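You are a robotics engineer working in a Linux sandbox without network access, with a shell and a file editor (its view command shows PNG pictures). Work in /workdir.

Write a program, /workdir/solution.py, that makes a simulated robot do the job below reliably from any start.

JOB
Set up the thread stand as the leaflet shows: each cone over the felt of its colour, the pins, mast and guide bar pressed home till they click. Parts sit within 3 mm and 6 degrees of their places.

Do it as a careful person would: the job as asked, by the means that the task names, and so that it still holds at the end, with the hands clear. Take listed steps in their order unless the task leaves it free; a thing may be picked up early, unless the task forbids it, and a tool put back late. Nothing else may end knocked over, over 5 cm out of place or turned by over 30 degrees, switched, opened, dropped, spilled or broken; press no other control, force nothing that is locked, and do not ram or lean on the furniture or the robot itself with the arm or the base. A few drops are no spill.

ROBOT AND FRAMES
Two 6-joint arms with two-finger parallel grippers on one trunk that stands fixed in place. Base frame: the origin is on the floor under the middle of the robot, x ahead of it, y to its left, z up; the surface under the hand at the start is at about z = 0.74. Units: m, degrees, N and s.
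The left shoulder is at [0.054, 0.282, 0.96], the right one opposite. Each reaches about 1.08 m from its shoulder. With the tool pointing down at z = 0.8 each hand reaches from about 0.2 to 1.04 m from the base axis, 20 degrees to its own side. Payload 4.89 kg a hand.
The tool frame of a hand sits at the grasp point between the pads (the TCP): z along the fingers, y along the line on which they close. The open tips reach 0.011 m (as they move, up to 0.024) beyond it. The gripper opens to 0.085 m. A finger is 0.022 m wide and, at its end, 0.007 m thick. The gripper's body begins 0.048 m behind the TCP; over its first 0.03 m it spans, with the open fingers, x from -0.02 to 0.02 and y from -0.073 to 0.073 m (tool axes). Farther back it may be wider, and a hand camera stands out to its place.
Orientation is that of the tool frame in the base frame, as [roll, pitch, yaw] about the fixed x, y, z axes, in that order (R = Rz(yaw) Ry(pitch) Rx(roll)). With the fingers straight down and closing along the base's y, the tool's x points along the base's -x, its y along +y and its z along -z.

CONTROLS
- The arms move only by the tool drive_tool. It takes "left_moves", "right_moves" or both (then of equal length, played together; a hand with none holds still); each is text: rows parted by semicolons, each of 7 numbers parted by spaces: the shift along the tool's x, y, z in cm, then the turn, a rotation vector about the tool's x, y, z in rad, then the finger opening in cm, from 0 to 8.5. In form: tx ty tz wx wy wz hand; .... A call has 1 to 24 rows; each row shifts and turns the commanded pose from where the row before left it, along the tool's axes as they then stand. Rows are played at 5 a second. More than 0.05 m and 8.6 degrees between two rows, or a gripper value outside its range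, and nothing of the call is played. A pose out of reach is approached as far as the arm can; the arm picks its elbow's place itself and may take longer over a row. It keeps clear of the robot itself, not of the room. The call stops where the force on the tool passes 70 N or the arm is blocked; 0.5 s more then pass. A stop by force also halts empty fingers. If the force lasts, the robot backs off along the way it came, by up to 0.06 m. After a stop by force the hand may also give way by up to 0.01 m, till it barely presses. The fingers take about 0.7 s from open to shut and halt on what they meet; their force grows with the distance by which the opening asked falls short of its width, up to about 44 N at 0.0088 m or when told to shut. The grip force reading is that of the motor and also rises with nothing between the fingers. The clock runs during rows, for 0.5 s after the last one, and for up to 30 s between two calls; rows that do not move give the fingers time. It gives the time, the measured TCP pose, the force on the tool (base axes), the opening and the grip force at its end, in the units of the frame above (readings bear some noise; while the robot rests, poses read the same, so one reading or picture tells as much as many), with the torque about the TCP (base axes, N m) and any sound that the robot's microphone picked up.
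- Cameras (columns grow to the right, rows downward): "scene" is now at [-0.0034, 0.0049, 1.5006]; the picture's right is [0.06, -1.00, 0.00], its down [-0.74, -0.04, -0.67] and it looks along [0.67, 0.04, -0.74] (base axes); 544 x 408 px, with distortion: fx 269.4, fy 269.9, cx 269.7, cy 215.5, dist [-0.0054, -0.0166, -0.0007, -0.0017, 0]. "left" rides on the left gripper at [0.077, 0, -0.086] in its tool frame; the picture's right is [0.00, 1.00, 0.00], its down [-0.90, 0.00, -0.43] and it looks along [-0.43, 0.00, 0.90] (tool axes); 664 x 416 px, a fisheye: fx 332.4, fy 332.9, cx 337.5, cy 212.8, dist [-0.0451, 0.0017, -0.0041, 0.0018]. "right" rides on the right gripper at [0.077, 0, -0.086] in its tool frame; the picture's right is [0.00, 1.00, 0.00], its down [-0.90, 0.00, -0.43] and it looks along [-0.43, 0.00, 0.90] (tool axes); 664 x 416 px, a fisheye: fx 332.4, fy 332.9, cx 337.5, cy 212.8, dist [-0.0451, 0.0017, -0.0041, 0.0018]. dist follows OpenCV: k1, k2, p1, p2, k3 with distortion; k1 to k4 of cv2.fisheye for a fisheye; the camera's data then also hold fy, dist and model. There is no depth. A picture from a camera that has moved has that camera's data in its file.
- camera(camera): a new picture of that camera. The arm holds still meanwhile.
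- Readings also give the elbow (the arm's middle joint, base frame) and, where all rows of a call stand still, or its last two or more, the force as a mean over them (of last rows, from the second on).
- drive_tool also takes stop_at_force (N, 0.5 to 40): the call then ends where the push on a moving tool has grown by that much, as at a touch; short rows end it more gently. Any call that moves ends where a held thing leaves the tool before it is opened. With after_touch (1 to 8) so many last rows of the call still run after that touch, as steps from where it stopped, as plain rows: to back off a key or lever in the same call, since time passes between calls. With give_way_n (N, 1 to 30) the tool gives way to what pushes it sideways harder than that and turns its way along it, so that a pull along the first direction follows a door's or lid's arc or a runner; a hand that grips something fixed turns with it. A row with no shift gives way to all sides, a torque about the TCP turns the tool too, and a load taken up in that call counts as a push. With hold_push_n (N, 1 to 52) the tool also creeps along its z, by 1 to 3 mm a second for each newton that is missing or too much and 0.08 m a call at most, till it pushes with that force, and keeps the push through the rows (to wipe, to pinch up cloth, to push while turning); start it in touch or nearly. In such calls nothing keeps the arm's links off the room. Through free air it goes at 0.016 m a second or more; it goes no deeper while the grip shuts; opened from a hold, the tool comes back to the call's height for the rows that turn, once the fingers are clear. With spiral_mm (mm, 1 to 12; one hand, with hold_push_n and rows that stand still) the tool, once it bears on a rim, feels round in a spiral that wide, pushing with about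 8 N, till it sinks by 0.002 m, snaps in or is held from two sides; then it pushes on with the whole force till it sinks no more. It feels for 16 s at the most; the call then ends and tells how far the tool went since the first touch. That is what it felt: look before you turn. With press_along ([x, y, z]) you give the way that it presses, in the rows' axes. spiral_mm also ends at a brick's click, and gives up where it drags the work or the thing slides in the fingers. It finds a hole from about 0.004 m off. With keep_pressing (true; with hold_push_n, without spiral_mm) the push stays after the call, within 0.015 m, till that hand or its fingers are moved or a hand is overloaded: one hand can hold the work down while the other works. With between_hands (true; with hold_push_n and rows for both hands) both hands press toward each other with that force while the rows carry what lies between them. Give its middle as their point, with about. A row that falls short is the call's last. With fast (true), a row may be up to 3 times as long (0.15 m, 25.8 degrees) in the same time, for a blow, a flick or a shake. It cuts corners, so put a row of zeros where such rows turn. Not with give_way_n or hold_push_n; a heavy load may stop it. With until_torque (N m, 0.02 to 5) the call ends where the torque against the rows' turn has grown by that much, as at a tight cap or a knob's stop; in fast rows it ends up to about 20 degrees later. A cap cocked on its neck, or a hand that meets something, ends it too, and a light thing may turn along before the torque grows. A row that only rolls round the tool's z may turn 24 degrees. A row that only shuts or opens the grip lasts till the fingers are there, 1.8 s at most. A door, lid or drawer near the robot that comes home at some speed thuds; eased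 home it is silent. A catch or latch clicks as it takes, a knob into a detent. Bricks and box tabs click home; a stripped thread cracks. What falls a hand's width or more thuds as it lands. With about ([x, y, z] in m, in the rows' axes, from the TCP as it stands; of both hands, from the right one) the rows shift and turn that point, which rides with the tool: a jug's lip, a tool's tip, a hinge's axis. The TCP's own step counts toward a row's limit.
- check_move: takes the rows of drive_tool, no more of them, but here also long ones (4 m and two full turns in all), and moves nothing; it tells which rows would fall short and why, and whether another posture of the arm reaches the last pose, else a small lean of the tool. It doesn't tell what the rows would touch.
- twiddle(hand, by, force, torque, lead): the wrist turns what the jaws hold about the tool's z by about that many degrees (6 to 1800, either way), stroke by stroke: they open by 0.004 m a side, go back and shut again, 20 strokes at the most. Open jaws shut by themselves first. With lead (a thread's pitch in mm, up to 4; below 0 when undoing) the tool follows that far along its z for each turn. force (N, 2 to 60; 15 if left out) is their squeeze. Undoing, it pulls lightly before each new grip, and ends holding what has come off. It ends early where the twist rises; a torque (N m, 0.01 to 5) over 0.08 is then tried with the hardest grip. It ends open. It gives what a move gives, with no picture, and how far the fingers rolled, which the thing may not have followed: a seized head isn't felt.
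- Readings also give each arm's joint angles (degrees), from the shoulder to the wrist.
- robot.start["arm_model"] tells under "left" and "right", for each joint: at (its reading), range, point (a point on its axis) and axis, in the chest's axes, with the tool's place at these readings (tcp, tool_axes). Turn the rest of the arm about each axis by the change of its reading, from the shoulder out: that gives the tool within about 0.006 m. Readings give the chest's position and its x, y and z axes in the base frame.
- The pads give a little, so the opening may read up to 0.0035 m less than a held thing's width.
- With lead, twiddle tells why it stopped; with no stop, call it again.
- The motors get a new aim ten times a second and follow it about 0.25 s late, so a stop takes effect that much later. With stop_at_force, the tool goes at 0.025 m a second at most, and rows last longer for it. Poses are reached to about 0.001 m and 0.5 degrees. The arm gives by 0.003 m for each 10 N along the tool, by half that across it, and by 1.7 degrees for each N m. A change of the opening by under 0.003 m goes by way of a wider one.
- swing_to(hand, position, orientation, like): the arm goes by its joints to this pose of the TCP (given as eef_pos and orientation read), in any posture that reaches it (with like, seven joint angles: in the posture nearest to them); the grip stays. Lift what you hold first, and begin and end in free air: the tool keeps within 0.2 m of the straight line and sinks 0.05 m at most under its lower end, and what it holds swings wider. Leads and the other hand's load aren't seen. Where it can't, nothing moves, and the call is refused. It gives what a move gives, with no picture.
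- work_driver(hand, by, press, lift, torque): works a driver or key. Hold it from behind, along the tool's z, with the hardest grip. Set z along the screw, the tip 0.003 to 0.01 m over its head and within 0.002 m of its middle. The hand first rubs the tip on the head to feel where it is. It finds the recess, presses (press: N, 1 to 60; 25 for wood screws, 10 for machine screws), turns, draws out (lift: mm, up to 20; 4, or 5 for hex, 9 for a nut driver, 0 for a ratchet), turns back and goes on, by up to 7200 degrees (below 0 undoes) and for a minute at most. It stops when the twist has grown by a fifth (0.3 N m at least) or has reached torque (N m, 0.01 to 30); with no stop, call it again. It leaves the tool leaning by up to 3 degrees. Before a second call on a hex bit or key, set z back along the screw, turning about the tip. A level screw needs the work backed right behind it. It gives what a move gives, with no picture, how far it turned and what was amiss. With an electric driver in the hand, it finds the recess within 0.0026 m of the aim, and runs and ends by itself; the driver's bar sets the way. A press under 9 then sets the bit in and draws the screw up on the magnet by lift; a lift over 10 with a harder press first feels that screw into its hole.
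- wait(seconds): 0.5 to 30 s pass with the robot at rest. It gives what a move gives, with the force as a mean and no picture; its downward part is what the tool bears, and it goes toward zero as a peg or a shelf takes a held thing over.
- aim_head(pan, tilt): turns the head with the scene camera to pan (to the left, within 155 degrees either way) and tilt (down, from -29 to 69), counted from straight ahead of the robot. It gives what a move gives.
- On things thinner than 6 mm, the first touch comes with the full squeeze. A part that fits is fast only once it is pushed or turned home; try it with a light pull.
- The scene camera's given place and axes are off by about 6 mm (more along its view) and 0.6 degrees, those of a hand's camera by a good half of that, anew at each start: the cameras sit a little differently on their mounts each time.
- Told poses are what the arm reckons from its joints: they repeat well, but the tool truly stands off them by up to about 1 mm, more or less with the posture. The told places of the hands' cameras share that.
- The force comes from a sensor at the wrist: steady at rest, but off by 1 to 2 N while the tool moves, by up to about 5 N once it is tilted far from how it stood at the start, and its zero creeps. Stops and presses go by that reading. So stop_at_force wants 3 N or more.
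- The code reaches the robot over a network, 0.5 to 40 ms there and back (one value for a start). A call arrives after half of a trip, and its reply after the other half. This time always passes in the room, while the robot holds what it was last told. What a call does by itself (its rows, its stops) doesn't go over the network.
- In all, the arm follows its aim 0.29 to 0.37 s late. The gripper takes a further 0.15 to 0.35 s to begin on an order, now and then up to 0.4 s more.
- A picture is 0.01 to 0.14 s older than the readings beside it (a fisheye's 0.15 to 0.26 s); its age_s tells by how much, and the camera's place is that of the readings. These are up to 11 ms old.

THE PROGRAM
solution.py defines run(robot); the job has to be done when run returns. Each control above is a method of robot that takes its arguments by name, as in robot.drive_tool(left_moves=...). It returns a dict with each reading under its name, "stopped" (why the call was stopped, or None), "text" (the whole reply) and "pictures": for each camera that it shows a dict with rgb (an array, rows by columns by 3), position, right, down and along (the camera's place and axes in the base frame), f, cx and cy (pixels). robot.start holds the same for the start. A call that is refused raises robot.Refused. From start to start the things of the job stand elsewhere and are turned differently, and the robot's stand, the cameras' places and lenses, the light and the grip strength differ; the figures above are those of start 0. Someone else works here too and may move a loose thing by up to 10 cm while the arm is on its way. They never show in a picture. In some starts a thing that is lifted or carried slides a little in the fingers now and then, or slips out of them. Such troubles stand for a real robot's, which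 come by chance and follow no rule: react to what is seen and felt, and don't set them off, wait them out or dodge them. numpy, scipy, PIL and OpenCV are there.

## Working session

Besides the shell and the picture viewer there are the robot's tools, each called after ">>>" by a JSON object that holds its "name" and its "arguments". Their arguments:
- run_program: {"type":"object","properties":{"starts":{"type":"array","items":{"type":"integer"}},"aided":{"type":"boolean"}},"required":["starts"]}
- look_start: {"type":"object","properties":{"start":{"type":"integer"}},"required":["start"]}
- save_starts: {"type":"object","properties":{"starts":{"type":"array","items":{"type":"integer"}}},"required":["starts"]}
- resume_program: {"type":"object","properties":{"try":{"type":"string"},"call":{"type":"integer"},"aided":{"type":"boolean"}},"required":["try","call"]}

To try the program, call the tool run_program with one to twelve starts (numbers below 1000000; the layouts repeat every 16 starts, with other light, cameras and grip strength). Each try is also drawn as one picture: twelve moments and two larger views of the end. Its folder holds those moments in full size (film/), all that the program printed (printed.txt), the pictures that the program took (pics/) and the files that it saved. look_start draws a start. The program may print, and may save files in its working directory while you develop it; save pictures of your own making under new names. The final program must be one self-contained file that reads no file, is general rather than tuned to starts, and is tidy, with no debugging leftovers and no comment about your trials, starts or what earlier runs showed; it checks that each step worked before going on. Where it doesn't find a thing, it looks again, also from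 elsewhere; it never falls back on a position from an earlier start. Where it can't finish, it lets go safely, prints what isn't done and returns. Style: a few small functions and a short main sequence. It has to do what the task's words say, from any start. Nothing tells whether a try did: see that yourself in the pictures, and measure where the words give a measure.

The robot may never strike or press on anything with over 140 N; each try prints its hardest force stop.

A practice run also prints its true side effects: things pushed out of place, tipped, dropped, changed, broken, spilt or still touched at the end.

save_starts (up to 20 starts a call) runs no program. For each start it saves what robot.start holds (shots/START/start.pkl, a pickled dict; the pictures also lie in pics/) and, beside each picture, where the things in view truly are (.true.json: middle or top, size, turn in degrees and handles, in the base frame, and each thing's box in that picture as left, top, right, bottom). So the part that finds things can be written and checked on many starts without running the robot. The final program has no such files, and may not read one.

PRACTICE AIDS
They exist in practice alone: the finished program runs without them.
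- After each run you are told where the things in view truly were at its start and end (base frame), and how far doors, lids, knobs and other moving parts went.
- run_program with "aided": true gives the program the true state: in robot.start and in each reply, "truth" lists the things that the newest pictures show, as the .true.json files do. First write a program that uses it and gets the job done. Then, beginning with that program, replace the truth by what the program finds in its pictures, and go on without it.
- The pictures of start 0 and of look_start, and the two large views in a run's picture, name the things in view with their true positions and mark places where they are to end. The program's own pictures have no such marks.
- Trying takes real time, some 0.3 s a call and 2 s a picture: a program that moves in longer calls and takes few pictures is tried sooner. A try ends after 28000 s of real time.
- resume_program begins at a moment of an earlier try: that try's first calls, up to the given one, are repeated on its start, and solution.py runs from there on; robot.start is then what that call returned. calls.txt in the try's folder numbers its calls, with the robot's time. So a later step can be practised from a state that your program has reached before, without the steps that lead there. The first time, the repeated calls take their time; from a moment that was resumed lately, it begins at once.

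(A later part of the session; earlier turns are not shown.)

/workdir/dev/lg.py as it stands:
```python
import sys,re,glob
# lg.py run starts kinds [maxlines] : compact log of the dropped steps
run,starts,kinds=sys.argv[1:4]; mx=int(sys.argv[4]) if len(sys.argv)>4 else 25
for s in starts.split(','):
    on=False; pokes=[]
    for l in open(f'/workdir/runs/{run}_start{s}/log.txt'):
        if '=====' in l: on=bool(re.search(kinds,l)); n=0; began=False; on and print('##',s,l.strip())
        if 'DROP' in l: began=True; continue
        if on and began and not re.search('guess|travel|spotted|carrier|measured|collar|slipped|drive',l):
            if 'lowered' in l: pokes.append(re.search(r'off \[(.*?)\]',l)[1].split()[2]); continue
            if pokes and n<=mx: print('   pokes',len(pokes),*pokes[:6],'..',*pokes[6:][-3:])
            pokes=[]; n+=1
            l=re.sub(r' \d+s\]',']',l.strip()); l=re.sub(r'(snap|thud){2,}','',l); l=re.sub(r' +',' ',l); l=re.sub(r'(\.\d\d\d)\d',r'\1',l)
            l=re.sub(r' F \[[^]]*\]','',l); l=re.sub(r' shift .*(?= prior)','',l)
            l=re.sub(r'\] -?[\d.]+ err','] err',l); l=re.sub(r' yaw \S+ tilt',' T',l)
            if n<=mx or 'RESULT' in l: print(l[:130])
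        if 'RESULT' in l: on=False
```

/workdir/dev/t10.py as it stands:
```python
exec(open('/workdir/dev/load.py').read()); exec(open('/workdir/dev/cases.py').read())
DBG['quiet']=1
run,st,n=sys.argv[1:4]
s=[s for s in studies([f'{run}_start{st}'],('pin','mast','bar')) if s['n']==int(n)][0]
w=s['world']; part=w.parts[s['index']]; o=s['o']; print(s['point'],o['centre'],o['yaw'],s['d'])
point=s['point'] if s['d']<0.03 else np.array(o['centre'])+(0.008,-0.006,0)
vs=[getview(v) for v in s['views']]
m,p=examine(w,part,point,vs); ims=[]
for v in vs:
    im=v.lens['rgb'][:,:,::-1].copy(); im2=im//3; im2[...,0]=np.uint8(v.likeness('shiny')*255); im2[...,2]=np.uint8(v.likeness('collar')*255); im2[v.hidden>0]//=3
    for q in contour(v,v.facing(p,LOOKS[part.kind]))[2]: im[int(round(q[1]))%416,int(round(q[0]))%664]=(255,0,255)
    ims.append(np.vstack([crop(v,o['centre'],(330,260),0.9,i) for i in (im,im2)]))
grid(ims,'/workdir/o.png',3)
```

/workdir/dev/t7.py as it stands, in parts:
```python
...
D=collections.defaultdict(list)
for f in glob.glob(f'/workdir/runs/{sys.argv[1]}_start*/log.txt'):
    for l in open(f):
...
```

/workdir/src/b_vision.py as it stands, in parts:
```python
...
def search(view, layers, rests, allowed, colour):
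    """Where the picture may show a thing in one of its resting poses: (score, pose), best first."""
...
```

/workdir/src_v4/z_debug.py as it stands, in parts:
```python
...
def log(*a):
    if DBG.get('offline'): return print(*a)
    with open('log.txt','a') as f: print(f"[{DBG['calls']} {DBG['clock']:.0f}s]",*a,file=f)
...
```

>>> {"name": "run_program", "arguments": {"starts": [40,41,42,43,44,45,46,47,48,49,50,51], "aided": true}}

```text
start 40: the program ran to its end; ended at 697 s after 366 calls; force stops 0; side effects: none; picture: runs/011_start40/film.png
truly, at the start (base frame, m): thread stand base middle [0.747, 0.078, 0.749], turned -89.0 degrees; black cone holder middle [0.517, 0.284, 0.757], turned -2.0 degrees; yellow thread cone middle [0.712, -0.124, 0.774], turned -99.0 degrees; blue spool cap middle [0.806, -0.217, 0.747], turned -65.0 degrees; black cone holder middle [0.815, 0.427, 0.757], turned 178.0 degrees; green thread cone middle [0.904, 0.198, 0.774], turned 108.0 degrees; blue spool cap middle [0.534, -0.003, 0.747], turned 93.0 degrees; black cone holder middle [0.589, 0.27, 0.757], turned -114.0 degrees; red thread cone middle [0.547, 0.105, 0.774], turned -26.0 degrees; blue spool cap middle [0.647, -0.009, 0.747], turned -90.0 degrees; spool pin middle [0.73, 0.351, 0.804], turned -106.0 degrees; spool pin middle [0.783, 0.336, 0.804], turned -106.0 degrees; spool pin middle [0.836, 0.32, 0.804], turned -106.0 degrees; flat mast middle [0.898, 0.302, 0.832], turned -106.0 degrees; orange guide bar middle [0.892, 0.044, 0.748], turned 91.0 degrees; wooden pin block middle [0.816, 0.326, 0.752], turned -106.0 degrees
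truly, at the end (base frame, m): thread stand base middle [0.747, 0.078, 0.749], turned -89.0 degrees; black cone holder middle [0.731, 0.166, 0.778], turned -4.0 degrees; yellow thread cone middle [0.731, 0.166, 0.798], turned -97.0 degrees; blue spool cap middle [0.735, -0.01, 0.839], turned -69.0 degrees; black cone holder middle [0.735, -0.01, 0.778], turned 160.0 degrees; green thread cone middle [0.732, 0.078, 0.798], turned 66.0 degrees; blue spool cap middle [0.731, 0.166, 0.839], turned 93.0 degrees; black cone holder middle [0.733, 0.078, 0.778], turned -107.0 degrees; red thread cone middle [0.735, -0.009, 0.798], turned -56.0 degrees; blue spool cap middle [0.733, 0.078, 0.839], turned -65.0 degrees; spool pin middle [0.733, 0.078, 0.798], turned -104.0 degrees; spool pin middle [0.735, -0.01, 0.799], turned -88.0 degrees; flat mast middle [0.736, 0.112, 0.768], turned 140.0 degrees; orange guide bar middle [0.892, 0.044, 0.748], turned 91.0 degrees
pin ok
green cone ok
mast FAILED

start 41: the program ran to its end; ended at 796 s after 398 calls; force stops 0; side effects: none; picture: runs/011_start41/film.png
truly, at the start (base frame, m): thread stand base middle [0.674, -0.135, 0.749], turned 175.0 degrees; black cone holder middle [0.667, 0.101, 0.757], turned -93.0 degrees; yellow thread cone middle [0.854, -0.451, 0.774], turned -126.0 degrees; blue spool cap middle [0.587, -0.287, 0.747], turned 23.0 degrees; black cone holder middle [0.897, 0.31, 0.757], turned 138.0 degrees; green thread cone middle [0.694, -0.259, 0.774], turned 7.0 degrees; blue spool cap middle [0.964, -0.205, 0.747], turned -13.0 degrees; black cone holder middle [0.774, 0.279, 0.757], turned 158.0 degrees; red thread cone middle [0.807, -0.355, 0.774], turned 53.0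 degrees; blue spool cap middle [0.709, -0.383, 0.747], turned 19.0 degrees; spool pin middle [0.756, 0.162, 0.804], turned -120.0 degrees; spool pin middle [0.804, 0.134, 0.804], turned -120.0 degrees; spool pin middle [0.851, 0.107, 0.804], turned -120.0 degrees; flat mast middle [0.908, 0.074, 0.832], turned -120.0 degrees; orange guide bar middle [0.878, -0.123, 0.748], turned -92.0 degrees; wooden pin block middle [0.834, 0.117, 0.752], turned -120.0 degrees
truly, at the end (base frame, m): thread stand base middle [0.674, -0.135, 0.749], turned 175.0 degrees; yellow thread cone middle [0.764, -0.129, 0.798], turned -72.0 degrees; blue spool cap middle [0.763, -0.129, 0.839], turned 107.0 degrees; black cone holder middle [0.587, -0.113, 0.778], turned 45.0 degrees; green thread cone middle [0.676, -0.122, 0.798], turned 48.0 degrees; blue spool cap middle [0.588, -0.114, 0.839], turned 71.0 degrees; black cone holder middle [0.675, -0.121, 0.778], turned 64.0 degrees; red thread cone middle [0.589, -0.114, 0.798], turned 93.0 degrees; blue spool cap middle [0.676, -0.121, 0.839], turned 127.0 degrees; flat mast middle [0.671, -0.173, 0.827], turned -5.0 degrees; orange guide bar middle [0.671, -0.173, 0.904], turned 175.0 degrees
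pin ok
mast ok
bar ok

start 42: the program ran to its end; ended at 869 s after 439 calls; force stops 0; side effects: none; picture: runs/011_start42/film.png
truly, at the start (base frame, m): thread stand base middle [0.654, 0.058, 0.749], turned -84.0 degrees; black cone holder middle [0.446, 0.177, 0.757], turned -104.0 degrees; yellow thread cone middle [0.867, 0.19, 0.774], turned 69.0 degrees; blue spool cap middle [0.678, -0.184, 0.747], turned 100.0 degrees; black cone holder middle [0.601, 0.369, 0.757], turned -170.0 degrees; green thread cone middle [0.54, -0.199, 0.774], turned 35.0 degrees; blue spool cap middle [0.796, -0.297, 0.747], turned 36.0 degrees; black cone holder middle [0.884, 0.375, 0.757], turned -177.0 degrees; red thread cone middle [0.848, -0.121, 0.774], turned 60.0 degrees; blue spool cap middle [0.494, -0.043, 0.747], turned -43.0 degrees; spool pin middle [0.609, 0.277, 0.804], turned -90.0 degrees; spool pin middle [0.664, 0.277, 0.804], turned -90.0 degrees; spool pin middle [0.719, 0.277, 0.804], turned -90.0 degrees; flat mast middle [0.784, 0.278, 0.832], turned -90.0 degrees; orange guide bar middle [0.825, 0.049, 0.748], turned 48.0 degrees; wooden pin block middle [0.699, 0.277, 0.752], turned -90.0 degrees
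truly, at the end (base frame, m): thread stand base middle [0.654, 0.058, 0.749], turned -84.0 degrees; black cone holder middle [0.64, 0.057, 0.778], turned -149.0 degrees; yellow thread cone middle [0.63, 0.144, 0.798], turned 43.0 degrees; blue spool cap middle [0.64, 0.056, 0.839], turned 93.0 degrees; black cone holder middle [0.631, 0.144, 0.778], turned 176.0 degrees; green thread cone middle [0.64, 0.057, 0.798], turned 40.0 degrees; blue spool cap middle [0.649, -0.031, 0.839], turned 43.0 degrees; black cone holder middle [0.649, -0.031, 0.778], turned -170.0 degrees; red thread cone middle [0.649, -0.031, 0.798], turned 97.0 degrees; blue spool cap middle [0.631, 0.144, 0.839], turned -4.0 degrees; spool pin middle [0.64, 0.057, 0.799], turned -84.0 degrees; spool pin middle [0.649, -0.031, 0.798], turned -86.0 degrees; flat mast middle [0.692, 0.062, 0.827], turned -84.0 degrees; orange guide bar middle [0.692, 0.062, 0.904], turned 96.0 degrees
pin ok
mast ok
bar ok

start 43: the program ran to its end; ended at 1208 s after 709 calls; force stops 0; side effects: none; picture: runs/011_start43/film.png
truly, at the start (base frame, m): thread stand base middle [0.72, -0.05, 0.749], turned -90.0 degrees; black cone holder middle [0.557, -0.038, 0.757], turned 28.0 degrees; yellow thread cone middle [0.862, -0.301, 0.774], turned 178.0 degrees; blue spool cap middle [0.831, -0.161, 0.747], turned -69.0 degrees; black cone holder middle [0.617, 0.315, 0.757], turned 101.0 degrees; green thread cone middle [0.629, -0.45, 0.774], turned -102.0 degrees; blue spool cap middle [0.557, -0.249, 0.747], turned -150.0 degrees; black cone holder middle [0.856, -0.042, 0.757], turned 174.0 degrees; red thread cone middle [0.577, -0.149, 0.774], turned -119.0 degrees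; blue spool cap middle [0.924, -0.321, 0.747], turned 5.0 degrees; spool pin middle [0.679, 0.163, 0.804], turned -83.0 degrees; spool pin middle [0.734, 0.17, 0.804], turned -83.0 degrees; spool pin middle [0.789, 0.177, 0.804], turned -83.0 degrees; flat mast middle [0.853, 0.185, 0.832], turned -83.0 degrees; orange guide bar middle [0.929, -0.077, 0.748], turned 87.0 degrees; wooden pin block middle [0.769, 0.175, 0.752], turned -83.0 degrees
truly, at the end (base frame, m): thread stand base middle [0.72, -0.05, 0.749], turned -90.0 degrees; black cone holder middle [0.706, -0.05, 0.778], turned 1.0 degrees; yellow thread cone middle [0.705, 0.038, 0.798], turned -148.0 degrees; blue spool cap middle [0.706, -0.05, 0.839], turned -81.0 degrees; black cone holder middle [0.706, 0.038, 0.778], turned 110.0 degrees; green thread cone middle [0.706, -0.05, 0.798], turned -39.0 degrees; blue spool cap middle [0.706, 0.038, 0.839], turned -115.0 degrees; black cone holder middle [0.706, -0.138, 0.778], turned 159.0 degrees; red thread cone middle [0.705, -0.137, 0.798], turned -118.0 degrees; blue spool cap middle [0.706, -0.138, 0.839], turned 13.0 degrees; spool pin middle [0.706, 0.038, 0.798], turned -75.0 degrees; spool pin middle [0.706, -0.05, 0.798], turned -14.0 degrees; spool pin middle [0.706, -0.138, 0.799], turned -91.0 degrees; flat mast middle [0.541, -0.1, 0.746], turned 60.0 degrees; orange guide bar middle [0.929, -0.077, 0.748], turned 87.0 degrees
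pin ok
holder ok
green cone ok
mast FAILED

start 44: the program ran to its end; ended at 1230 s after 690 calls; force stops 0; side effects: none; picture: runs/011_start44/film.png
truly, at the start (base frame, m): thread stand base middle [0.733, 0.09, 0.749], turned 180.0 degrees; black cone holder middle [1.025, 0.325, 0.757], turned -103.0 degrees; yellow thread cone middle [0.637, -0.342, 0.774], turned 179.0 degrees; blue spool cap middle [0.798, -0.25, 0.747], turned -126.0 degrees; black cone holder middle [0.641, 0.278, 0.757], turned 33.0 degrees; green thread cone middle [0.763, -0.363, 0.774], turned 64.0 degrees; blue spool cap middle [0.771, -0.189, 0.747], turned 24.0 degrees; black cone holder middle [0.931, 0.037, 0.757], turned 174.0 degrees; red thread cone middle [0.927, -0.048, 0.774], turned 37.0 degrees; blue spool cap middle [0.88, -0.214, 0.747], turned -174.0 degrees; spool pin middle [0.751, 0.199, 0.804], turned -90.0 degrees; spool pin middle [0.806, 0.198, 0.804], turned -90.0 degrees; spool pin middle [0.861, 0.198, 0.804], turned -90.0 degrees; flat mast middle [0.926, 0.198, 0.832], turned -90.0 degrees; orange guide bar middle [0.727, -0.064, 0.748], turned 165.0 degrees; wooden pin block middle [0.841, 0.198, 0.752], turned -90.0 degrees
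truly, at the end (base frame, m): thread stand base middle [0.742, 0.09, 0.749], turned -178.0 degrees; black cone holder middle [0.654, 0.1, 0.778], turned 162.0 degrees; yellow thread cone middle [0.828, 0.108, 0.798], turned -153.0 degrees; blue spool cap middle [0.653, 0.1, 0.839], turned -35.0 degrees; black cone holder middle [0.829, 0.107, 0.778], turned -67.0 degrees; green thread cone middle [0.742, 0.103, 0.798], turned 107.0 degrees; blue spool cap middle [0.829, 0.107, 0.839], turned -43.0 degrees; black cone holder middle [0.741, 0.103, 0.778], turned 150.0 degrees; red thread cone middle [0.654, 0.1, 0.798], turned 85.0 degrees; blue spool cap middle [0.741, 0.103, 0.839], turned -89.0 degrees; spool pin middle [0.741, 0.104, 0.799], turned -178.0 degrees; flat mast middle [0.621, 0.301, 0.746], turned -90.0 degrees; orange guide bar middle [0.727, -0.064, 0.748], turned 165.0 degrees
pin ok
mast FAILED

start 45: the program ran to its end; ended at 1137 s after 604 calls; force stops 0; side effects: none; picture: runs/011_start45/film.png
truly, at the start (base frame, m): thread stand base middle [0.635, 0.031, 0.749], turned -95.0 degrees; black cone holder middle [0.502, 0.365, 0.757], turned 81.0 degrees; yellow thread cone middle [0.569, -0.203, 0.774], turned 177.0 degrees; blue spool cap middle [0.655, -0.199, 0.747], turned 53.0 degrees; black cone holder middle [0.582, 0.317, 0.757], turned -43.0 degrees; green thread cone middle [0.485, -0.071, 0.774], turned 86.0 degrees; blue spool cap middle [0.796, -0.254, 0.747], turned -105.0 degrees; black cone holder middle [0.829, 0.185, 0.757], turned 78.0 degrees; red thread cone middle [0.482, 0.095, 0.774], turned 61.0 degrees; blue spool cap middle [0.842, -0.189, 0.747], turned 42.0 degrees;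 spool pin middle [0.539, 0.24, 0.804], turned -96.0 degrees; spool pin middle [0.594, 0.234, 0.804], turned -96.0 degrees; spool pin middle [0.648, 0.228, 0.804], turned -96.0 degrees; flat mast middle [0.713, 0.221, 0.832], turned -96.0 degrees; orange guide bar middle [0.754, -0.047, 0.748], turned 81.0 degrees; wooden pin block middle [0.628, 0.23, 0.752], turned -96.0 degrees
truly, at the end (base frame, m): thread stand base middle [0.635, 0.031, 0.749], turned -95.0 degrees; black cone holder middle [0.628, 0.12, 0.778], turned 61.0 degrees; yellow thread cone middle [0.627, 0.119, 0.798], turned -173.0 degrees; blue spool cap middle [0.628, 0.12, 0.839], turned 43.0 degrees; green thread cone middle [0.62, 0.031, 0.798], turned 96.0 degrees; blue spool cap middle [0.62, 0.032, 0.839], turned -110.0 degrees; black cone holder middle [0.614, -0.056, 0.778], turned 65.0 degrees; red thread cone middle [0.614, -0.056, 0.798], turned 61.0 degrees; blue spool cap middle [0.614, -0.056, 0.839], turned 38.0 degrees; spool pin middle [0.628, 0.12, 0.799], turned -96.0 degrees; spool pin middle [0.621, 0.032, 0.798], turned 27.0 degrees; spool pin middle [0.614, -0.056, 0.799], turned 128.0 degrees; flat mast middle [0.672, 0.028, 0.827], turned -94.0 degrees; orange guide bar middle [0.672, 0.028, 0.904], turned 86.0 degrees; wooden pin block middle [0.629, 0.23, 0.752], turned -97.0 degrees
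pin ok
pin ok
holder ok
cap ok
mast ok
bar ok

start 46: the program ran to its end; ended at 1294 s after 615 calls; force stops 0; side effects: none; picture: runs/011_start46/film.png
truly, at the start (base frame, m): thread stand base middle [0.754, -0.003, 0.749], turned -89.0 degrees; black cone holder middle [0.631, -0.002, 0.757], turned 149.0 degrees; yellow thread cone middle [0.596, -0.23, 0.774], turned 159.0 degrees; blue spool cap middle [0.759, -0.4, 0.747], turned -152.0 degrees; black cone holder middle [0.579, 0.349, 0.757], turned -102.0 degrees; green thread cone middle [0.893, -0.141, 0.774], turned -110.0 degrees; blue spool cap middle [0.909, -0.25, 0.747], turned -178.0 degrees; black cone holder middle [0.487, 0.228, 0.757], turned 99.0 degrees; red thread cone middle [0.748, -0.29, 0.774], turned 167.0 degrees; blue spool cap middle [0.625, -0.157, 0.747], turned -114.0 degrees; spool pin middle [0.684, 0.252, 0.804], turned -95.0 degrees; spool pin middle [0.739, 0.247, 0.804], turned -95.0 degrees; spool pin middle [0.794, 0.242, 0.804], turned -95.0 degrees; flat mast middle [0.859, 0.236, 0.832], turned -95.0 degrees; orange guide bar middle [0.873, 0.025, 0.748], turned 76.0 degrees; wooden pin block middle [0.774, 0.244, 0.752], turned -95.0 degrees
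truly, at the end (base frame, m): thread stand base middle [0.754, -0.003, 0.749], turned -89.0 degrees; black cone holder middle [0.742, -0.091, 0.778], turned 117.0 degrees; yellow thread cone middle [0.737, 0.084, 0.798], turned -172.0 degrees; blue spool cap middle [0.74, -0.003, 0.839], turned -137.0 degrees; black cone holder middle [0.737, 0.085, 0.778], turned -108.0 degrees; green thread cone middle [0.739, -0.004, 0.798], turned -79.0 degrees; blue spool cap middle [0.743, -0.091, 0.839], turned -175.0 degrees; black cone holder middle [0.74, -0.003, 0.778], turned 60.0 degrees; red thread cone middle [0.742, -0.092, 0.798], turned -148.0 degrees; blue spool cap middle [0.738, 0.085, 0.839], turned -75.0 degrees; spool pin middle [0.738, 0.085, 0.798], turned 106.0 degrees; spool pin middle [0.74, -0.003, 0.799], turned -89.0 degrees; flat mast middle [0.792, -0.002, 0.827], turned -90.0 degrees; orange guide bar middle [0.792, -0.002, 0.904], turned 92.0 degrees
pin ok
cap ok
mast ok
bar ok

start 47: the program ran to its end; ended at 1238 s after 566 calls; force stops 0; side effects: none; picture: runs/011_start47/film.png
truly, at the start (base frame, m): thread stand base middle [0.491, 0.145, 0.749], turned -23.0 degrees; black cone holder middle [0.846, 0.183, 0.757], turned -117.0 degrees; yellow thread cone middle [0.811, 0.038, 0.774], turned -128.0 degrees; blue spool cap middle [0.823, -0.15, 0.747], turned -36.0 degrees; black cone holder middle [0.826, 0.319, 0.757], turned 39.0 degrees; green thread cone middle [0.622, -0.321, 0.774], turned -172.0 degrees; blue spool cap middle [0.61, -0.002, 0.747], turned -156.0 degrees; black cone holder middle [0.768, 0.498, 0.757], turned 26.0 degrees; red thread cone middle [0.679, -0.128, 0.774],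 turned 108.0 degrees; blue spool cap middle [0.562, -0.145, 0.747], turned -135.0 degrees; spool pin middle [0.556, 0.326, 0.804], turned -89.0 degrees; spool pin middle [0.611, 0.327, 0.804], turned -89.0 degrees; spool pin middle [0.666, 0.328, 0.804], turned -89.0 degrees; flat mast middle [0.731, 0.33, 0.832], turned -89.0 degrees; orange guide bar middle [0.711, 0.103, 0.748], turned -75.0 degrees; wooden pin block middle [0.646, 0.328, 0.752], turned -89.0 degrees
truly, at the end (base frame, m): thread stand base middle [0.491, 0.145, 0.749], turned -23.0 degrees; black cone holder middle [0.565, 0.098, 0.779], turned -67.0 degrees; yellow thread cone middle [0.405, 0.168, 0.798], turned -122.0 degrees; blue spool cap middle [0.563, 0.097, 0.839], turned -30.0 degrees; black cone holder middle [0.404, 0.167, 0.778], turned 58.0 degrees; green thread cone middle [0.485, 0.132, 0.798], turned -150.0 degrees; blue spool cap middle [0.405, 0.167, 0.839], turned -165.0 degrees; black cone holder middle [0.485, 0.133, 0.778], turned 77.0 degrees; red thread cone middle [0.563, 0.098, 0.798], turned 74.0 degrees; blue spool cap middle [0.486, 0.133, 0.839], turned -86.0 degrees; spool pin middle [0.404, 0.167, 0.799], turned -23.0 degrees; spool pin middle [0.485, 0.133, 0.799], turned -23.0 degrees; spool pin middle [0.564, 0.097, 0.799], turned -143.0 degrees; flat mast middle [0.506, 0.18, 0.827], turned -24.0 degrees; orange guide bar middle [0.737, 0.173, 0.749], turned -30.0 degrees; wooden pin block middle [0.646, 0.328, 0.752], turned -89.0 degrees
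pin ok
mast ok
bar FAILED

start 48: the program ran to its end; ended at 1157 s after 561 calls; force stops 0; side effects: none; picture: runs/011_start48/film.png
truly, at the start (base frame, m): thread stand base middle [0.695, 0.058, 0.749], turned -89.0 degrees; black cone holder middle [0.826, 0.428, 0.757], turned -139.0 degrees; yellow thread cone middle [0.86, -0.289, 0.774], turned -164.0 degrees; blue spool cap middle [0.69, -0.341, 0.747], turned 16.0 degrees; black cone holder middle [0.565, 0.278, 0.757], turned -143.0 degrees; green thread cone middle [0.454, -0.112, 0.774], turned 33.0 degrees; blue spool cap middle [0.794, -0.134, 0.747], turned 12.0 degrees; black cone holder middle [0.599, 0.426, 0.757], turned -102.0 degrees; red thread cone middle [0.538, 0.09, 0.774], turned 180.0 degrees; blue spool cap middle [0.789, -0.317, 0.747], turned -66.0 degrees; spool pin middle [0.666, 0.308, 0.804], turned -104.0 degrees; spool pin middle [0.719, 0.294, 0.804], turned -104.0 degrees; spool pin middle [0.772, 0.281, 0.804], turned -104.0 degrees; flat mast middle [0.835, 0.264, 0.832], turned -104.0 degrees; orange guide bar middle [0.833, 0.015, 0.748], turned -119.0 degrees; wooden pin block middle [0.753, 0.286, 0.752], turned -104.0 degrees
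truly, at the end (base frame, m): thread stand base middle [0.695, 0.058, 0.749], turned -89.0 degrees; black cone holder middle [0.682, -0.03, 0.778], turned -157.0 degrees; yellow thread cone middle [0.68, 0.145, 0.798], turned -131.0 degrees; blue spool cap middle [0.68, 0.146, 0.839], turned 18.0 degrees; black cone holder middle [0.681, 0.058, 0.778], turned -147.0 degrees; green thread cone middle [0.681, 0.058, 0.798], turned 64.0 degrees; blue spool cap middle [0.681, 0.058, 0.839], turned -3.0 degrees; black cone holder middle [0.68, 0.146, 0.778], turned -113.0 degrees; red thread cone middle [0.681, -0.03, 0.798], turned 151.0 degrees; blue spool cap middle [0.682, -0.03, 0.839], turned -66.0 degrees; spool pin middle [0.681, 0.058, 0.798], turned -104.0 degrees; spool pin middle [0.682, -0.03, 0.798], turned -149.0 degrees; flat mast middle [0.733, 0.059, 0.827], turned 91.0 degrees; orange guide bar middle [0.733, 0.059, 0.904], turned -89.0 degrees
pin ok
holder ok
mast ok
bar ok

start 49: the program ran to its end; ended at 1199 s after 668 calls; force stops 0; side effects: none; picture: runs/011_start49/film.png
truly, at the start (base frame, m): thread stand base middle [0.648, 0.089, 0.749], turned 24.0 degrees; black cone holder middle [0.551, 0.247, 0.757], turned 124.0 degrees; yellow thread cone middle [0.946, -0.047, 0.774], turned 36.0 degrees; blue spool cap middle [1.044, -0.192, 0.747], turned -74.0 degrees; black cone holder middle [0.672, 0.457, 0.757], turned -12.0 degrees; green thread cone middle [0.688, -0.274, 0.774], turned 101.0 degrees; blue spool cap middle [0.866, 0.015, 0.747], turned 45.0 degrees; black cone holder middle [0.844, 0.432, 0.757], turned -120.0 degrees; red thread cone middle [0.643, -0.129, 0.774], turned 33.0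 degrees; blue spool cap middle [0.865, -0.179, 0.747], turned 152.0 degrees; spool pin middle [0.735, 0.314, 0.804], turned -82.0 degrees; spool pin middle [0.79, 0.321, 0.804], turned -82.0 degrees; spool pin middle [0.844, 0.329, 0.804], turned -82.0 degrees; flat mast middle [0.909, 0.338, 0.832], turned -82.0 degrees; orange guide bar middle [0.929, 0.116, 0.748], turned -147.0 degrees; wooden pin block middle [0.825, 0.326, 0.752], turned -82.0 degrees
truly, at the end (base frame, m): thread stand base middle [0.648, 0.089, 0.749], turned 24.0 degrees; black cone holder middle [0.654, 0.077, 0.778], turned 50.0 degrees; yellow thread cone middle [0.574, 0.04, 0.798], turned 102.0 degrees; blue spool cap middle [0.734, 0.113, 0.839], turned 25.0 degrees; black cone holder middle [0.574, 0.041, 0.778], turned -87.0 degrees; green thread cone middle [0.655, 0.077, 0.798], turned 170.0 degrees; blue spool cap middle [0.574, 0.04, 0.839], turned 22.0 degrees; black cone holder middle [0.734, 0.113, 0.778], turned 156.0 degrees; red thread cone middle [0.734, 0.113, 0.798], turned 41.0 degrees; blue spool cap middle [0.654, 0.077, 0.839], turned -90.0 degrees; spool pin middle [0.574, 0.04, 0.799], turned -154.0 degrees; spool pin middle [0.734, 0.112, 0.798], turned 63.0 degrees; flat mast middle [0.542, 0.379, 0.746], turned -119.0 degrees; orange guide bar middle [0.929, 0.116, 0.748], turned -147.0 degrees
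pin ok
yellow cone ok
mast FAILED

start 50: the program ran to its end; ended at 829 s after 432 calls; force stops 0; side effects: none; picture: runs/011_start50/film.png
truly, at the start (base frame, m): thread stand base middle [0.59, 0.031, 0.749], turned -3.0 degrees; black cone holder middle [0.737, 0.312, 0.757], turned 69.0 degrees; yellow thread cone middle [0.884, -0.138, 0.774], turned -88.0 degrees; blue spool cap middle [0.798, -0.097, 0.747], turned 36.0 degrees; black cone holder middle [0.52, 0.321, 0.757], turned 82.0 degrees; green thread cone middle [0.602, -0.136, 0.774], turned -177.0 degrees; blue spool cap middle [0.779, -0.317, 0.747], turned 100.0 degrees; black cone holder middle [0.841, 0.43, 0.757], turned 151.0 degrees; red thread cone middle [0.801, 0.066, 0.774], turned -128.0 degrees; blue spool cap middle [0.663, -0.142, 0.747], turned -176.0 degrees; spool pin middle [0.56, 0.168, 0.804], turned -86.0 degrees; spool pin middle [0.615, 0.172, 0.804], turned -86.0 degrees; spool pin middle [0.67, 0.175, 0.804], turned -86.0 degrees; flat mast middle [0.734, 0.179, 0.832], turned -86.0 degrees; orange guide bar middle [0.948, 0.169, 0.748], turned -105.0 degrees; wooden pin block middle [0.65, 0.174, 0.752], turned -86.0 degrees
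truly, at the end (base frame, m): thread stand base middle [0.59, 0.031, 0.749], turned -3.0 degrees; black cone holder middle [0.589, 0.017, 0.778], turned -26.0 degrees; yellow thread cone middle [0.501, 0.021, 0.798], turned -47.0 degrees; blue spool cap middle [0.501, 0.021, 0.839], turned 108.0 degrees; black cone holder middle [0.501, 0.021, 0.778], turned -16.0 degrees; green thread cone middle [0.589, 0.016, 0.798], turned -150.0 degrees; blue spool cap middle [0.589, 0.017, 0.839], turned 166.0 degrees; black cone holder middle [0.677, 0.013, 0.778], turned 43.0 degrees; red thread cone middle [0.677, 0.012, 0.798], turned -116.0 degrees; blue spool cap middle [0.677, 0.013, 0.839], turned -105.0 degrees; spool pin middle [0.501, 0.021, 0.798], turned -168.0 degrees; spool pin middle [0.589, 0.017, 0.799], turned -33.0 degrees; flat mast middle [0.591, 0.069, 0.827], turned 177.0 degrees; orange guide bar middle [0.591, 0.069, 0.904], turned 177.0 degrees
pin ok
holder ok
mast ok
bar ok

start 51: the program ran to its end; ended at 1276 s after 669 calls; force stops 0; side effects: none; picture: runs/011_start51/film.png
truly, at the start (base frame, m): thread stand base middle [0.732, 0.013, 0.749], turned -86.0 degrees; black cone holder middle [0.764, 0.45, 0.757], turned -150.0 degrees; yellow thread cone middle [0.757, -0.189, 0.774], turned 177.0 degrees; blue spool cap middle [0.86, -0.305, 0.747], turned -172.0 degrees; black cone holder middle [0.457, 0.263, 0.757], turned 31.0 degrees; green thread cone middle [0.474, -0.107, 0.774], turned 22.0 degrees; blue spool cap middle [0.657, -0.274, 0.747], turned -95.0 degrees; black cone holder middle [0.556, 0.205, 0.757], turned -107.0 degrees; red thread cone middle [0.613, 0.115, 0.774], turned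 81.0 degrees; blue spool cap middle [0.898, 0.024, 0.747], turned 169.0 degrees; spool pin middle [0.677, 0.323, 0.804], turned -111.0 degrees; spool pin middle [0.728, 0.304, 0.804], turned -111.0 degrees; spool pin middle [0.78, 0.284, 0.804], turned -111.0 degrees; flat mast middle [0.84, 0.262, 0.832], turned -111.0 degrees; orange guide bar middle [0.611, -0.074, 0.748], turned 82.0 degrees; wooden pin block middle [0.761, 0.291, 0.752], turned -111.0 degrees
truly, at the end (base frame, m): thread stand base middle [0.732, 0.013, 0.749], turned -86.0 degrees; yellow thread cone middle [0.712, 0.098, 0.798], turned -150.0 degrees; blue spool cap middle [0.725, -0.076, 0.839], turned -167.0 degrees; black cone holder middle [0.712, 0.1, 0.778], turned 27.0 degrees; green thread cone middle [0.718, 0.012, 0.798], turned 26.0 degrees; blue spool cap middle [0.712, 0.099, 0.839], turned -91.0 degrees; black cone holder middle [0.718, 0.012, 0.778], turned -154.0 degrees; red thread cone middle [0.724, -0.076, 0.798], turned 58.0 degrees; blue spool cap middle [0.718, 0.011, 0.839], turned -156.0 degrees; flat mast middle [0.539, -0.26, 0.75], turned 86.0 degrees; orange guide bar middle [0.611, -0.074, 0.748], turned 82.0 degrees
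pin ok
pin ok
cap ok
mast FAILED
```

```bash
cd /workdir; python3 dev/lg.py 011 40,43,44 mast 30 | cut -c1-112
```

```text
## 40 [293 513s] ===== mast 12
[313] study tilt 92 mast 0.49 [0.819 0.036 0.769] err [ 26.1 -19.9 -0.9] T 91
[325] study tilt 94 mast 0.26 [0.763 0.060 0.777] err [55.3 24.1 3.6] T 91
[342] study tilt 93 mast 0.41 [0.774 0.076 0.772] err [105. -80.2 0.7] T 91
[361] study tilt 88 mast 0.15 [ 0.926 -0.574 0.753 ] err [ 115.5 -657.5 -12.6] T 91
[364] TROUBLE the mast is nowhere to be seen
[364] RESULT mast 12 dropped False 2 179s
## 43 [323 545s] ===== mast 12
[343] study tilt 91 mast 0.83 [0.782 0.082 0.749 ] err [-46.4 4.2 2.2] T 91
[355] study tilt 91 mast 1.15 [0.804 0.076 0.75 ] err [2.8 2.8 2.9] T 91
[355] plan mast: right cost 1.4 lean 61 roll 77
[361] shut mast gap 0.013
[366] in hand 0.19 mast gap 0.013 prior err [ 1.3 -0.4 0.2] tilt 0 vs 0.4
[372] in hand 0.32 mast gap 0.013 prior err [ 1.6 -0.1 0.6] tilt 0 vs 0.4
   pokes 20 9.7 9.8 9.7 9.9 9.7 9.9 .. 8.9 9.1 8.8
[418] TROUBLE the mast did not go in
[428] study tilt 91 mast 1.31 [ 0.61 -0.132 0.747] err [-0. 1.1 0.1] T 91
[428] plan mast: right cost 1.8 lean 61 roll -121
[432] shut mast gap 0.013
[438] in hand 0.26 mast gap 0.013 prior err [-1.2 -0.9 -0.9] tilt 1 vs 0.1
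[444] in hand 0.24 mast gap 0.013 prior err [-0.6 -0.9 -0.7] tilt 1 vs 0.4
   pokes 20 12.4 12.1 12.1 12.1 12.3 12.2 .. 11.4 11.5 11.3
[490] TROUBLE the mast did not go in
[500] study tilt 92 mast 1.20 [ 0.612 -0.133 0.747] err [-0.3 1. -0.8] T 91
[500] plan mast: right cost 1.8 lean 61 roll -122
[504] shut mast gap 0.013
[510] in hand 0.25 mast gap 0.013 prior err [-1.2 -1.2 -0.5] tilt 0 vs 0.2
[516] in hand 0.24 mast gap 0.013 prior err [-0.7 -1. -0.1] tilt 0 vs 0.4
   pokes 20 12.6 12.4 12.5 12.5 12.3 12.2 .. 11.5 11.4 11.4
[562] TROUBLE the mast did not go in
[572] study tilt 91 mast 1.24 [ 0.612 -0.135 0.747] err [-0.2 1.1 -0.5] T 91
[572] plan mast: right cost 1.8 lean 61 roll -122
[576] shut mast gap 0.013
[582] in hand 0.25 mast gap 0.013 prior err [-1.1 -0.8 0.1] tilt 1 vs 0.2
[588] in hand 0.25 mast gap 0.013 prior err [-1. -0.4 -0.6] tilt 1 vs 0.2
   pokes 20 12.5 12.6 12.4 12.6 12.5 12.3 .. 11.8 11.9 11.9
[634] TROUBLE the mast did not go in
[644] study tilt 91 mast 1.28 [ 0.613 -0.133 0.747] err [ 0. 1.8 -0.3] T 91
[644] plan mast: right cost 1.8 lean 61 roll -122
[648] shut mast gap 0.013
[654] in hand 0.25 mast gap 0.013 prior err [-0.8 -0.1 0.2] tilt 1 vs 0.3
[660] in hand 0.25 mast gap 0.013 prior err [-0.3 -0. -0.7] tilt 1 vs 0.3
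   pokes 20 12.5 12.2 12.3 12.2 12.2 12.4 .. 11.5 11.3 11.5
[706] RESULT mast 12 dropped False 6 656s
## 44 [303 529s] ===== mast 12
[323] study tilt 90 mast 0.45 [0.689 0.165 0.761 ] err [ 8.4 -22.5 -2.4] T 92
[335] study tilt 92 mast 1.06 [0.707 0.031 0.766] err [2.4 2.1 0.1] T 92
[335] turnover mast: left cost 6.7 tilt 92->91 leans 30 28 rolls 79 2 [0.581 0.3 0.772]
[340] shut mast gap 0.014
[356] study tilt 90 mast 1.36 [0.704 0.300 0.747] err [0.5 2.1 1. ] T 91
[356] plan mast: left cost 1.5 lean 61 roll 4
[360] shut mast gap 0.014
[366] in hand 0.85 mast gap 0.014 prior err [-1.3 0.2 1. ] tilt 1 vs 0.2
   pokes 20 -2.5 -2.5 -2.2 -2.2 -2. -2.2 .. -1.8 -1.7 -1.7
[412] TROUBLE the mast did not go in
[421] study tilt 91 mast 1.36 [0.701 0.300 0.747] err [0.7 2.3 0.7] T 91
[421] plan mast: left cost 1.5 lean 61 roll 3
[425] shut mast gap 0.014 snappopsnappopsnappopsnappopsnappopsnappopsnappopsnappopsnappopsnappopsnappopsnappopsn
[431] in hand 0.79 mast gap 0.014 prior err [-1. 0.2 0.9] tilt 1 vs 0.7 snappopsnappopsnappopsnappopsnappopsnapp
[439] in hand 0.83 mast gap 0.014 prior err [-2.2 0.3 0.6] tilt 1 vs 0.4 snappopsnappopsnappopsnappopsnappopsnap
   pokes 20 -2.1 -1.8 -1.8 -1.8 -1.7 -1.5 .. -1.5 -1.7 -1.4
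[485] TROUBLE the mast did not go in
[494] study tilt 91 mast 1.36 [0.701 0.302 0.747] err [0.9 2.1 1.2] T 91
[494] plan mast: left cost 1.5 lean 61 roll 3
[498] shut mast gap 0.014 snappopsnappopsnappopsnappopsnappopsnappopsnappopsnappopsnappopsnappopsnappopsnappopsn
[504] in hand 0.79 mast gap 0.014 prior err [-0.6 1. 0.6] tilt 1 vs 0.2 snappopsnappopsnappopsnappopsnappopsnapp
   pokes 20 -2. -2.1 -2.1 -1.9 -2. -2. .. -1.7 -1.7 -1.6
[550] TROUBLE the mast did not go in
[559] study tilt 91 mast 1.34 [0.701 0.301 0.747] err [0.8 2.9 0.9] T 91
[559] plan mast: left cost 1.5 lean 61 roll 4
[563] shut mast gap 0.014 snappopsnappopsnappopsnappopsnappopsnappopsnappopsnappopsnappopsnappopsnappopsnappopsn
[569] in hand 0.82 mast gap 0.014 prior err [-1.2 0.9 -0.2] tilt 1 vs 0.3 snappopsnappopsnappopsnappopsnappopsna
   pokes 20 -2. -1.9 -1.8 -1.6 -1.4 -1.6 .. -1.1 -1.1 -1.2
[615] TROUBLE the mast did not go in
[624] study tilt 91 mast 1.18 [0.702 0.301 0.748] err [0.5 2.8 1.1] T 91
[624] plan mast: left cost 1.5 lean 61 roll 3
[628] shut mast gap 0.014 snappopsnappopsnappopsnappopsnappopsnappopsnappopsnappopsnappopsnappopsnappopsnappopsn
[634] in hand 0.78 mast gap 0.014 prior err [-1.3 0.2 0.8] tilt 1 vs 0.4 snappopsnappopsnappopsnappopsnappopsnap
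[642] in hand 0.79 mast gap 0.014 prior err [-1.8 0.3 0.1] tilt 1 vs 0.2 snappopsnappopsnappopsnappopsnappopsnap
   pokes 20 -1.6 -1.9 -1.6 -1.7 -1.5 -1.3 .. -1.2 -1.1 -0.9
[688] RESULT mast 12 dropped False 7 698s
```

```bash
cd /workdir && cat > dev/pk.py <<'E'
import glob,re,sys
# pk.py run kind : every insertion of that kind
for f in sorted(glob.glob(f'/workdir/runs/{sys.argv[1]}_start*/log.txt')):
    P=[];lean=0
    for l in open(f):
        l=re.sub(' +',' ',l)
        m=re.search(r'plan (.*?): (\w+) .*lean (\d+) roll (\S+)',l)
        if m: lean=int(m[3]);arm=m[2];roll=m[4]
        if 'in hand' in l: ih=re.search(r'in hand (\S+)',l)[1]+' '+(re.search(r'err\(tool\) (\[.*?\])',l) or ['',''])[1]
        if 'carrier base' in l and not P: cb=re.search(r'base (\S+)',l)[1]+' '+(re.search(r'err (\[.*?\] yaw \S+)',l) or ['',''])[1]
        m=re.search(r'lowered (.*?) gap (\S+).*off \[(.*?)\]',l)
        if m: P.append(m[3].split());k=m[1].split()[-1];gap=m[2]
        elif P and 'drive' not in l:
            if k==sys.argv[2] and len(P)>=int((sys.argv+[0])[3]): print(f[-10:-8],arm[0],lean,roll,gap,'grip',ih,'base',cb,'|',len(P),':',' '.join(p[2] for p in P[:3]+P[3:][-2:]),'at',*P[-1][:2])
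            P=[]
E
python3 dev/pk.py 011 mast; python3 dev/pk.py 010 mast; grep -A6 '^\[366 ' runs/011_start44/log.txt | tail -7 | tr -s ' ' | cut -c1-150
```

```text
41 r 51 -23 0.0061 grip 1.00 [-0.5 0.9 0.5] base 1.00 [ 0.9 -0.3 0.2] yaw -0.3 | 4 : 11.2 11.4 11.1 -0.6 at -0.1 0.6
42 l 51 8 0.0059 grip 0.18 [ 0.6 -0.3 0.8] base 0.70 [0.5 0.5 0.3] yaw -0.3 | 2 : 10.5 -1.5 at -0.7 -0.4
43 r 61 77 0.0139 grip 0.32 [-1.7 -0.1 0.9] base 0.00 [0.4 0.6 0.2] yaw 3.7 | 20 : 9.7 9.8 9.7 9.1 8.8 at -1.9 2.
43 r 61 -121 0.0139 grip 0.24 [-0.3 -0.9 -0.7] base 0.00 [0.5 0.2 0.2] yaw 3.7 | 20 : 12.4 12.1 12.1 11.5 11.3 at -2.6 2.
43 r 61 -122 0.0139 grip 0.24 [-0.5 -1. -0. ] base 0.00 [0.5 0.3 0.2] yaw 3.7 | 20 : 12.6 12.4 12.5 11.4 11.4 at -1.2 1.8
43 r 61 -122 0.0139 grip 0.25 [-0.4 -0.4 -0.6] base 0.00 [0.3 0.3 0.2] yaw 3.7 | 20 : 12.5 12.6 12.4 11.9 11.9 at -1.8 1.9
43 r 61 -122 0.0139 grip 0.25 [-0.3 -0. -0.7] base 0.00 [0.4 0.2 0.2] yaw 3.8 | 20 : 12.5 12.2 12.3 11.3 11.5 at -0.6 2.2
44 l 61 4 0.0141 grip 0.85 [-2.3 0.6 0.7] base 1.00 [2.9 2.5 0.2] yaw -0.0 | 20 : -2.5 -2.5 -2.2 -1.7 -1.7 at 1. -1.6
44 l 61 3 0.0141 grip 0.83 [-2. 0.5 0.6] base 1.00 [3.8 2. 0.2] yaw 0.0 | 20 : -2.1 -1.8 -1.8 -1.7 -1.4 at 0.2 -1.3
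44 l 61 3 0.0141 grip 0.79 [-1.4 0.7 0.4] base 1.00 [3.7 2. 0.2] yaw -0.4 | 20 : -2. -2.1 -2.1 -1.7 -1.6 at -0.5 -0.4
44 l 61 4 0.0141 grip 0.82 [-1.8 0.3 -0.3] base 1.00 [3.6 1.9 0.2] yaw -0.1 | 20 : -2. -1.9 -1.8 -1.1 -1.2 at 0.5 0.
44 l 61 3 0.0141 grip 0.79 [-1.7 0.1 -0. ] base 1.00 [3.1 2.1 0.2] yaw -0.1 | 20 : -1.6 -1.9 -1.6 -1.1 -0.9 at 1.3 -0.9
45 l 61 -129 0.014 grip 0.25 [-0.1 0.1 -0.6] base 0.00 [-0.2 1.2 0.2] yaw 0.4 | 20 : 13. 13. 13. 12.5 12.6 at -1.6 2.8
45 l 61 -129 0.014 grip 0.25 [-1. -1.3 -0.6] base 0.00 [-0.1 1.1 0.2] yaw 0.4 | 5 : 12.9 12.8 13. 13. 1. at -0. -2.1
46 r 61 2 0.0104 grip 0.19 [-1.5 -1.7 -0.9] base 0.00 [ 0.4 -0.3 0.2] yaw -0.5 | 20 : 11.7 11.9 11.8 11.8 11.9 at -2.5 2.1
46 r 71 62 0.0141 grip 0.67 [-0.8 0.8 -0.4] base 0.00 [ 0.7 -0.1 0.2] yaw -0.5 | 6 : 12.1 12.3 12.3 11.9 0.1 at -1.4 2.1
47 l 61 -73 0.0139 grip 0.98 [0.3 0.6 0.3] base 1.00 [-0.4 0.1 0.4] yaw -0.4 | 7 : 11.5 11.6 11.6 11.7 -0.6 at -0.6 -1.1
48 r 61 -0 0.0059 grip 0.50 [-1.7 -1.4 -0.9] base 1.00 [0.3 0.7 0.3] yaw 0.1 | 20 : 12.5 11.9 12. 11.1 11.1 at 2.1 -2.2
48 r 61 -49 0.0139 grip 0.26 [-1.6 -0.1 -0.1] base 0.00 [-0.4 0.7 0.2] yaw 0.0 | 3 : 12.3 12.5 0.6 at 0.9 -0.5
49 l 61 -48 0.0105 grip 0.00 [1.6 1. 0. ] base 0.62 [-3. -2.5 0.2] yaw 1.3 | 20 : 12.9 12.6 12.7 12.2 11.9 at 2.4 2.3
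49 l 61 -27 0.014 grip 0.62 [-0.7 2.2 0.8] base 0.83 [ 3.4 0. -0.2] yaw -2.5 | 20 : 11.8 11.9 11.8 8.4 8.5 at 1.6 2.8
49 l 61 58 0.014 grip 0.86 [2.1 0.4 0.8] base 0.69 [3.1 0.4 0.2] yaw -0.6 | 20 : 12.7 12.7 12.7 11.8 11.8 at -2.4 -1.3
49 l 61 96 0.014 grip 0.56 [-1.3 1.8 -0.6] base 0.83 [ 3.4 0.1 -0.1] yaw -2.4 | 20 : 13.6 13.7 13.6 12.9 14.3 at 1.4 2.5
50 l 61 52 0.014 grip 0.93 [1.9 0.7 0.8] base 0.80 [ 0.4 -1. 0.3] yaw -0.0 | 4 : 12.2 12.2 12.3 0.3 at -1.6 -0.7
51 l 61 126 0.014 grip 0.25 [ 0.2 1.4 -1.4] base 0.00 [-0.6 -0.8 0.2] yaw -0.7 | 20 : 13.2 13.3 13.3 12.4 12.3 at -1.7 3.1
51 l 61 128 0.014 grip 0.24 [ 0.5 1.1 -1.3] base 0.00 [-0.5 -1.1 0.2] yaw -0.7 | 20 : 13.4 13.2 13. 12.4 12.2 at -1.6 3.1
51 l 61 128 0.014 grip 0.25 [ 0.2 -0.4 -1.7] base 0.00 [-0.6 -0.8 0.2] yaw -0.7 | 5 : 13.6 13.1 13.1 13.3 13.2 at 1.3 -0.7
29 l 61 -49 0.0061 grip 0.95 [-0.8 1.3 0.8] base 0.94 [ 1.2 -1.4 0.2] yaw 0.8 | 2 : 10.5 -1.2 at -0. 0.8
33 l 61 -31 0.0141 grip 0.62 [-0.7 -0.4 0.2] base 0.93 [-0.1 -0.8 0. ] yaw 0.3 | 2 : 10.9 -1. at 0.7 1.4
34 l 61 -48 0.014 grip 0.98 [ 0. -0.5 0.7] base 0.73 [0.1 0.6 0.3] yaw 0.7 | 31 : 11.4 11. 11.4 13. 2.3 at 0.8 5.
37 r 61 1 0.006 grip 1.00 [ 0.2 -0.7 0.7] base 0.83 [0.5 1.4 0.2] yaw 0.0 | 4 : 11.5 11.5 11.4 -0.5 at -0.3 -1.4
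38 l 61 -50 0.0061 grip 0.92 [-0.3 1.7 1.3] base 0.66 [ 1.8 -0.5 0.3] yaw 0.2 | 2 : 10.4 -1.5 at -0.4 1.1
39 r 61 -2 0.0059 grip 0.91 [ 0.8 -0.6 0.4] base 0.96 [-0.6 -0.9 0.3] yaw 0.1 | 2 : 11.8 -0.5 at 0. 1.
[366 685s] carrier base 1.00 [0.7359 0.0925 0.74 ] 180.0 err [2.9 2.5 0.2] yaw -0.0 tilt 0
[368 689s] drive left [0.732 0.074 0.874] gap 0.0141 heard snap | stopped in row 9 (left hand): the force on the tool changed by as much as was asked;
[368 689s] lowered mast gap 0.0141 F [ 3.1 -3. -0.4] off [-4.1 -1. -2.5] snap
[369 690s] drive left [0.734 0.075 0.882] gap 0.0141 heard pop | 
[370 691s] drive left [0.734 0.075 0.874] gap 0.0141 heard snap | stopped in row 4 (left hand): the force on the tool changed by as much as was asked;
[370 691s] lowered mast gap 0.0141 F [-3.8 -0.3 -2.7] off [-2.6 0.1 -2.5] snappopsnap
[371 692s] drive left [0.736 0.076 0.882] gap 0.0141 heard pop | 
```

```bash
cd /workdir && python3 dev/lg.py 011 47 bar 40 | cut -c1-112; grep -h RESULT runs/011_start*/log.txt | grep plain | cut -d' ' -f3- | tr '\n' ';'; grep -c . runs/011_start40/log.txt; python3 dev/t10.py 011 40 313 | head -9
```

```text
## 47 [369 677s] ===== bar 13
[389] study tilt 180 bar 0.01 [0.719 0.151 0.779 ] err [-103. 27.5 22.5] T 180
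[401] study tilt 180 bar 1.11 [0.821 0.123 0.756] err [-0.4 -0.9 -0. ] T 180
[401] turnover bar: left cost 8.1 tilt 180->128 leans 0 52 rolls 57 8 [0.730 0.163 0.768]
[406] shut bar gap 0.018 snap
[421] study tilt 179 bar 1.20 [0.741 0.184 0.756] err [-1.2 0.1 -0. ] T 180
[421] turnover bar: left cost 7.8 tilt 179->128 leans 0 51 rolls 22 8 [0.730 0.164 0.768]
[425] shut bar gap 0.018 snap
[440] study tilt 179 bar 1.21 [0.744 0.187 0.755] err [-0.6 0.1 -0.6] T 180
[440] turnover bar: left cost 7.8 tilt 179->128 leans 0 51 rolls 21 8 [0.730 0.164 0.768]
[444] shut bar gap 0.018 snap
[459] study tilt 179 bar 1.21 [0.741 0.183 0.756] err [-0.1 -0.5 -0.1] T 180
[459] turnover bar: left cost 7.8 tilt 179->128 leans 0 51 rolls 22 8 [0.730 0.164 0.768]
[463] shut bar gap 0.018 snap
[478] study tilt 179 bar 1.20 [0.744 0.187 0.756] err [-0.5 -0.7 -0.4] T 180
[478] turnover bar: left cost 7.8 tilt 179->128 leans 0 51 rolls 22 8 [0.730 0.164 0.768]
[482] shut bar gap 0.018 snap
[497] study tilt 179 bar 1.19 [0.742 0.184 0.756] err [-0.2 -0.3 0.2] T 180
[497] turnover bar: left cost 7.8 tilt 179->128 leans 0 51 rolls 22 8 [0.730 0.164 0.768]
[501] shut bar gap 0.018 snap
[516] study tilt 179 bar 1.19 [0.743 0.185 0.756] err [-0.8 0.1 -0.1] T 180
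[516] turnover bar: left cost 7.8 tilt 179->128 leans 0 51 rolls 22 8 [0.730 0.164 0.768]
[520] shut bar gap 0.018 snap
[535] study tilt 180 bar 1.21 [0.741 0.183 0.755] err [-0.3 -0.3 -0.6] T 180
[535] turnover bar: left cost 7.8 tilt 180->128 leans 0 52 rolls 22 8 [0.730 0.164 0.768]
[539] shut bar gap 0.018 snap
[554] study tilt 179 bar 1.21 [0.742 0.183 0.756] err [-0.4 -0.2 0.1] T 180
[554] turnover bar: left cost 7.8 tilt 179->128 leans 0 51 rolls 22 8 [0.730 0.164 0.768]
[558] shut bar gap 0.018 snap
[564] RESULT bar 13 dropped False 10 556s
RESULT green cone 7 plain True 2 31s;RESULT holder 3 plain True 2 27s;RESULT green cone 7 plain True 2 30s;RESULT pin 2 plain True 2 106s;RESULT holder 3 plain True 2 63s;RESULT cap 9 plain True 2 98s;RESULT cap 9 plain True 2 93s;RESULT holder 5 plain True 2 76s;RESULT yellow cone 6 plain True 2 66s;RESULT holder 5 plain True 2 32s;RESULT pin 0 plain True 2 141s;RESULT cap 10 plain True 2 52s;303
[0.7864 0.0795 0.8613] [0.736, 0.112, 0.768] 140.0 0.06000441229730296
   guess 0.3 tilt 91 [0.7375 0.1131 0.7674] [-0.74  0.68 -0.02] share 0.47 merit 0.94
   guess 0.28 tilt 89 [0.7376 0.113  0.7669] [ 0.74 -0.68  0.02] share 0.46 merit 0.70
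   guess 0.28 tilt 92 [0.7375 0.113  0.7678] [-0.74  0.68 -0.03] share 0.46 merit 0.92
   guess 0.27 tilt 87 [0.7391 0.1151 0.7675] [-0.72  0.69  0.05] share 0.35 merit 0.64
   guess 0.25 tilt 92 [0.7409 0.1163 0.7672] [-0.69  0.73 -0.03] share 0.36 merit 0.53
   guess 0.23 tilt 90 [0.7401 0.116  0.7712] [-0.74  0.68 -0.01] share 0.40 merit 0.68
   guess 0.23 tilt 92 [0.7409 0.1163 0.767 ] [-0.69  0.72 -0.04] share 0.35 merit 0.47
   guess 0.2 tilt 91 [0.7501 0.1125 0.7492] [-0.89  0.46 -0.02] share 0.14 merit -0.56
```

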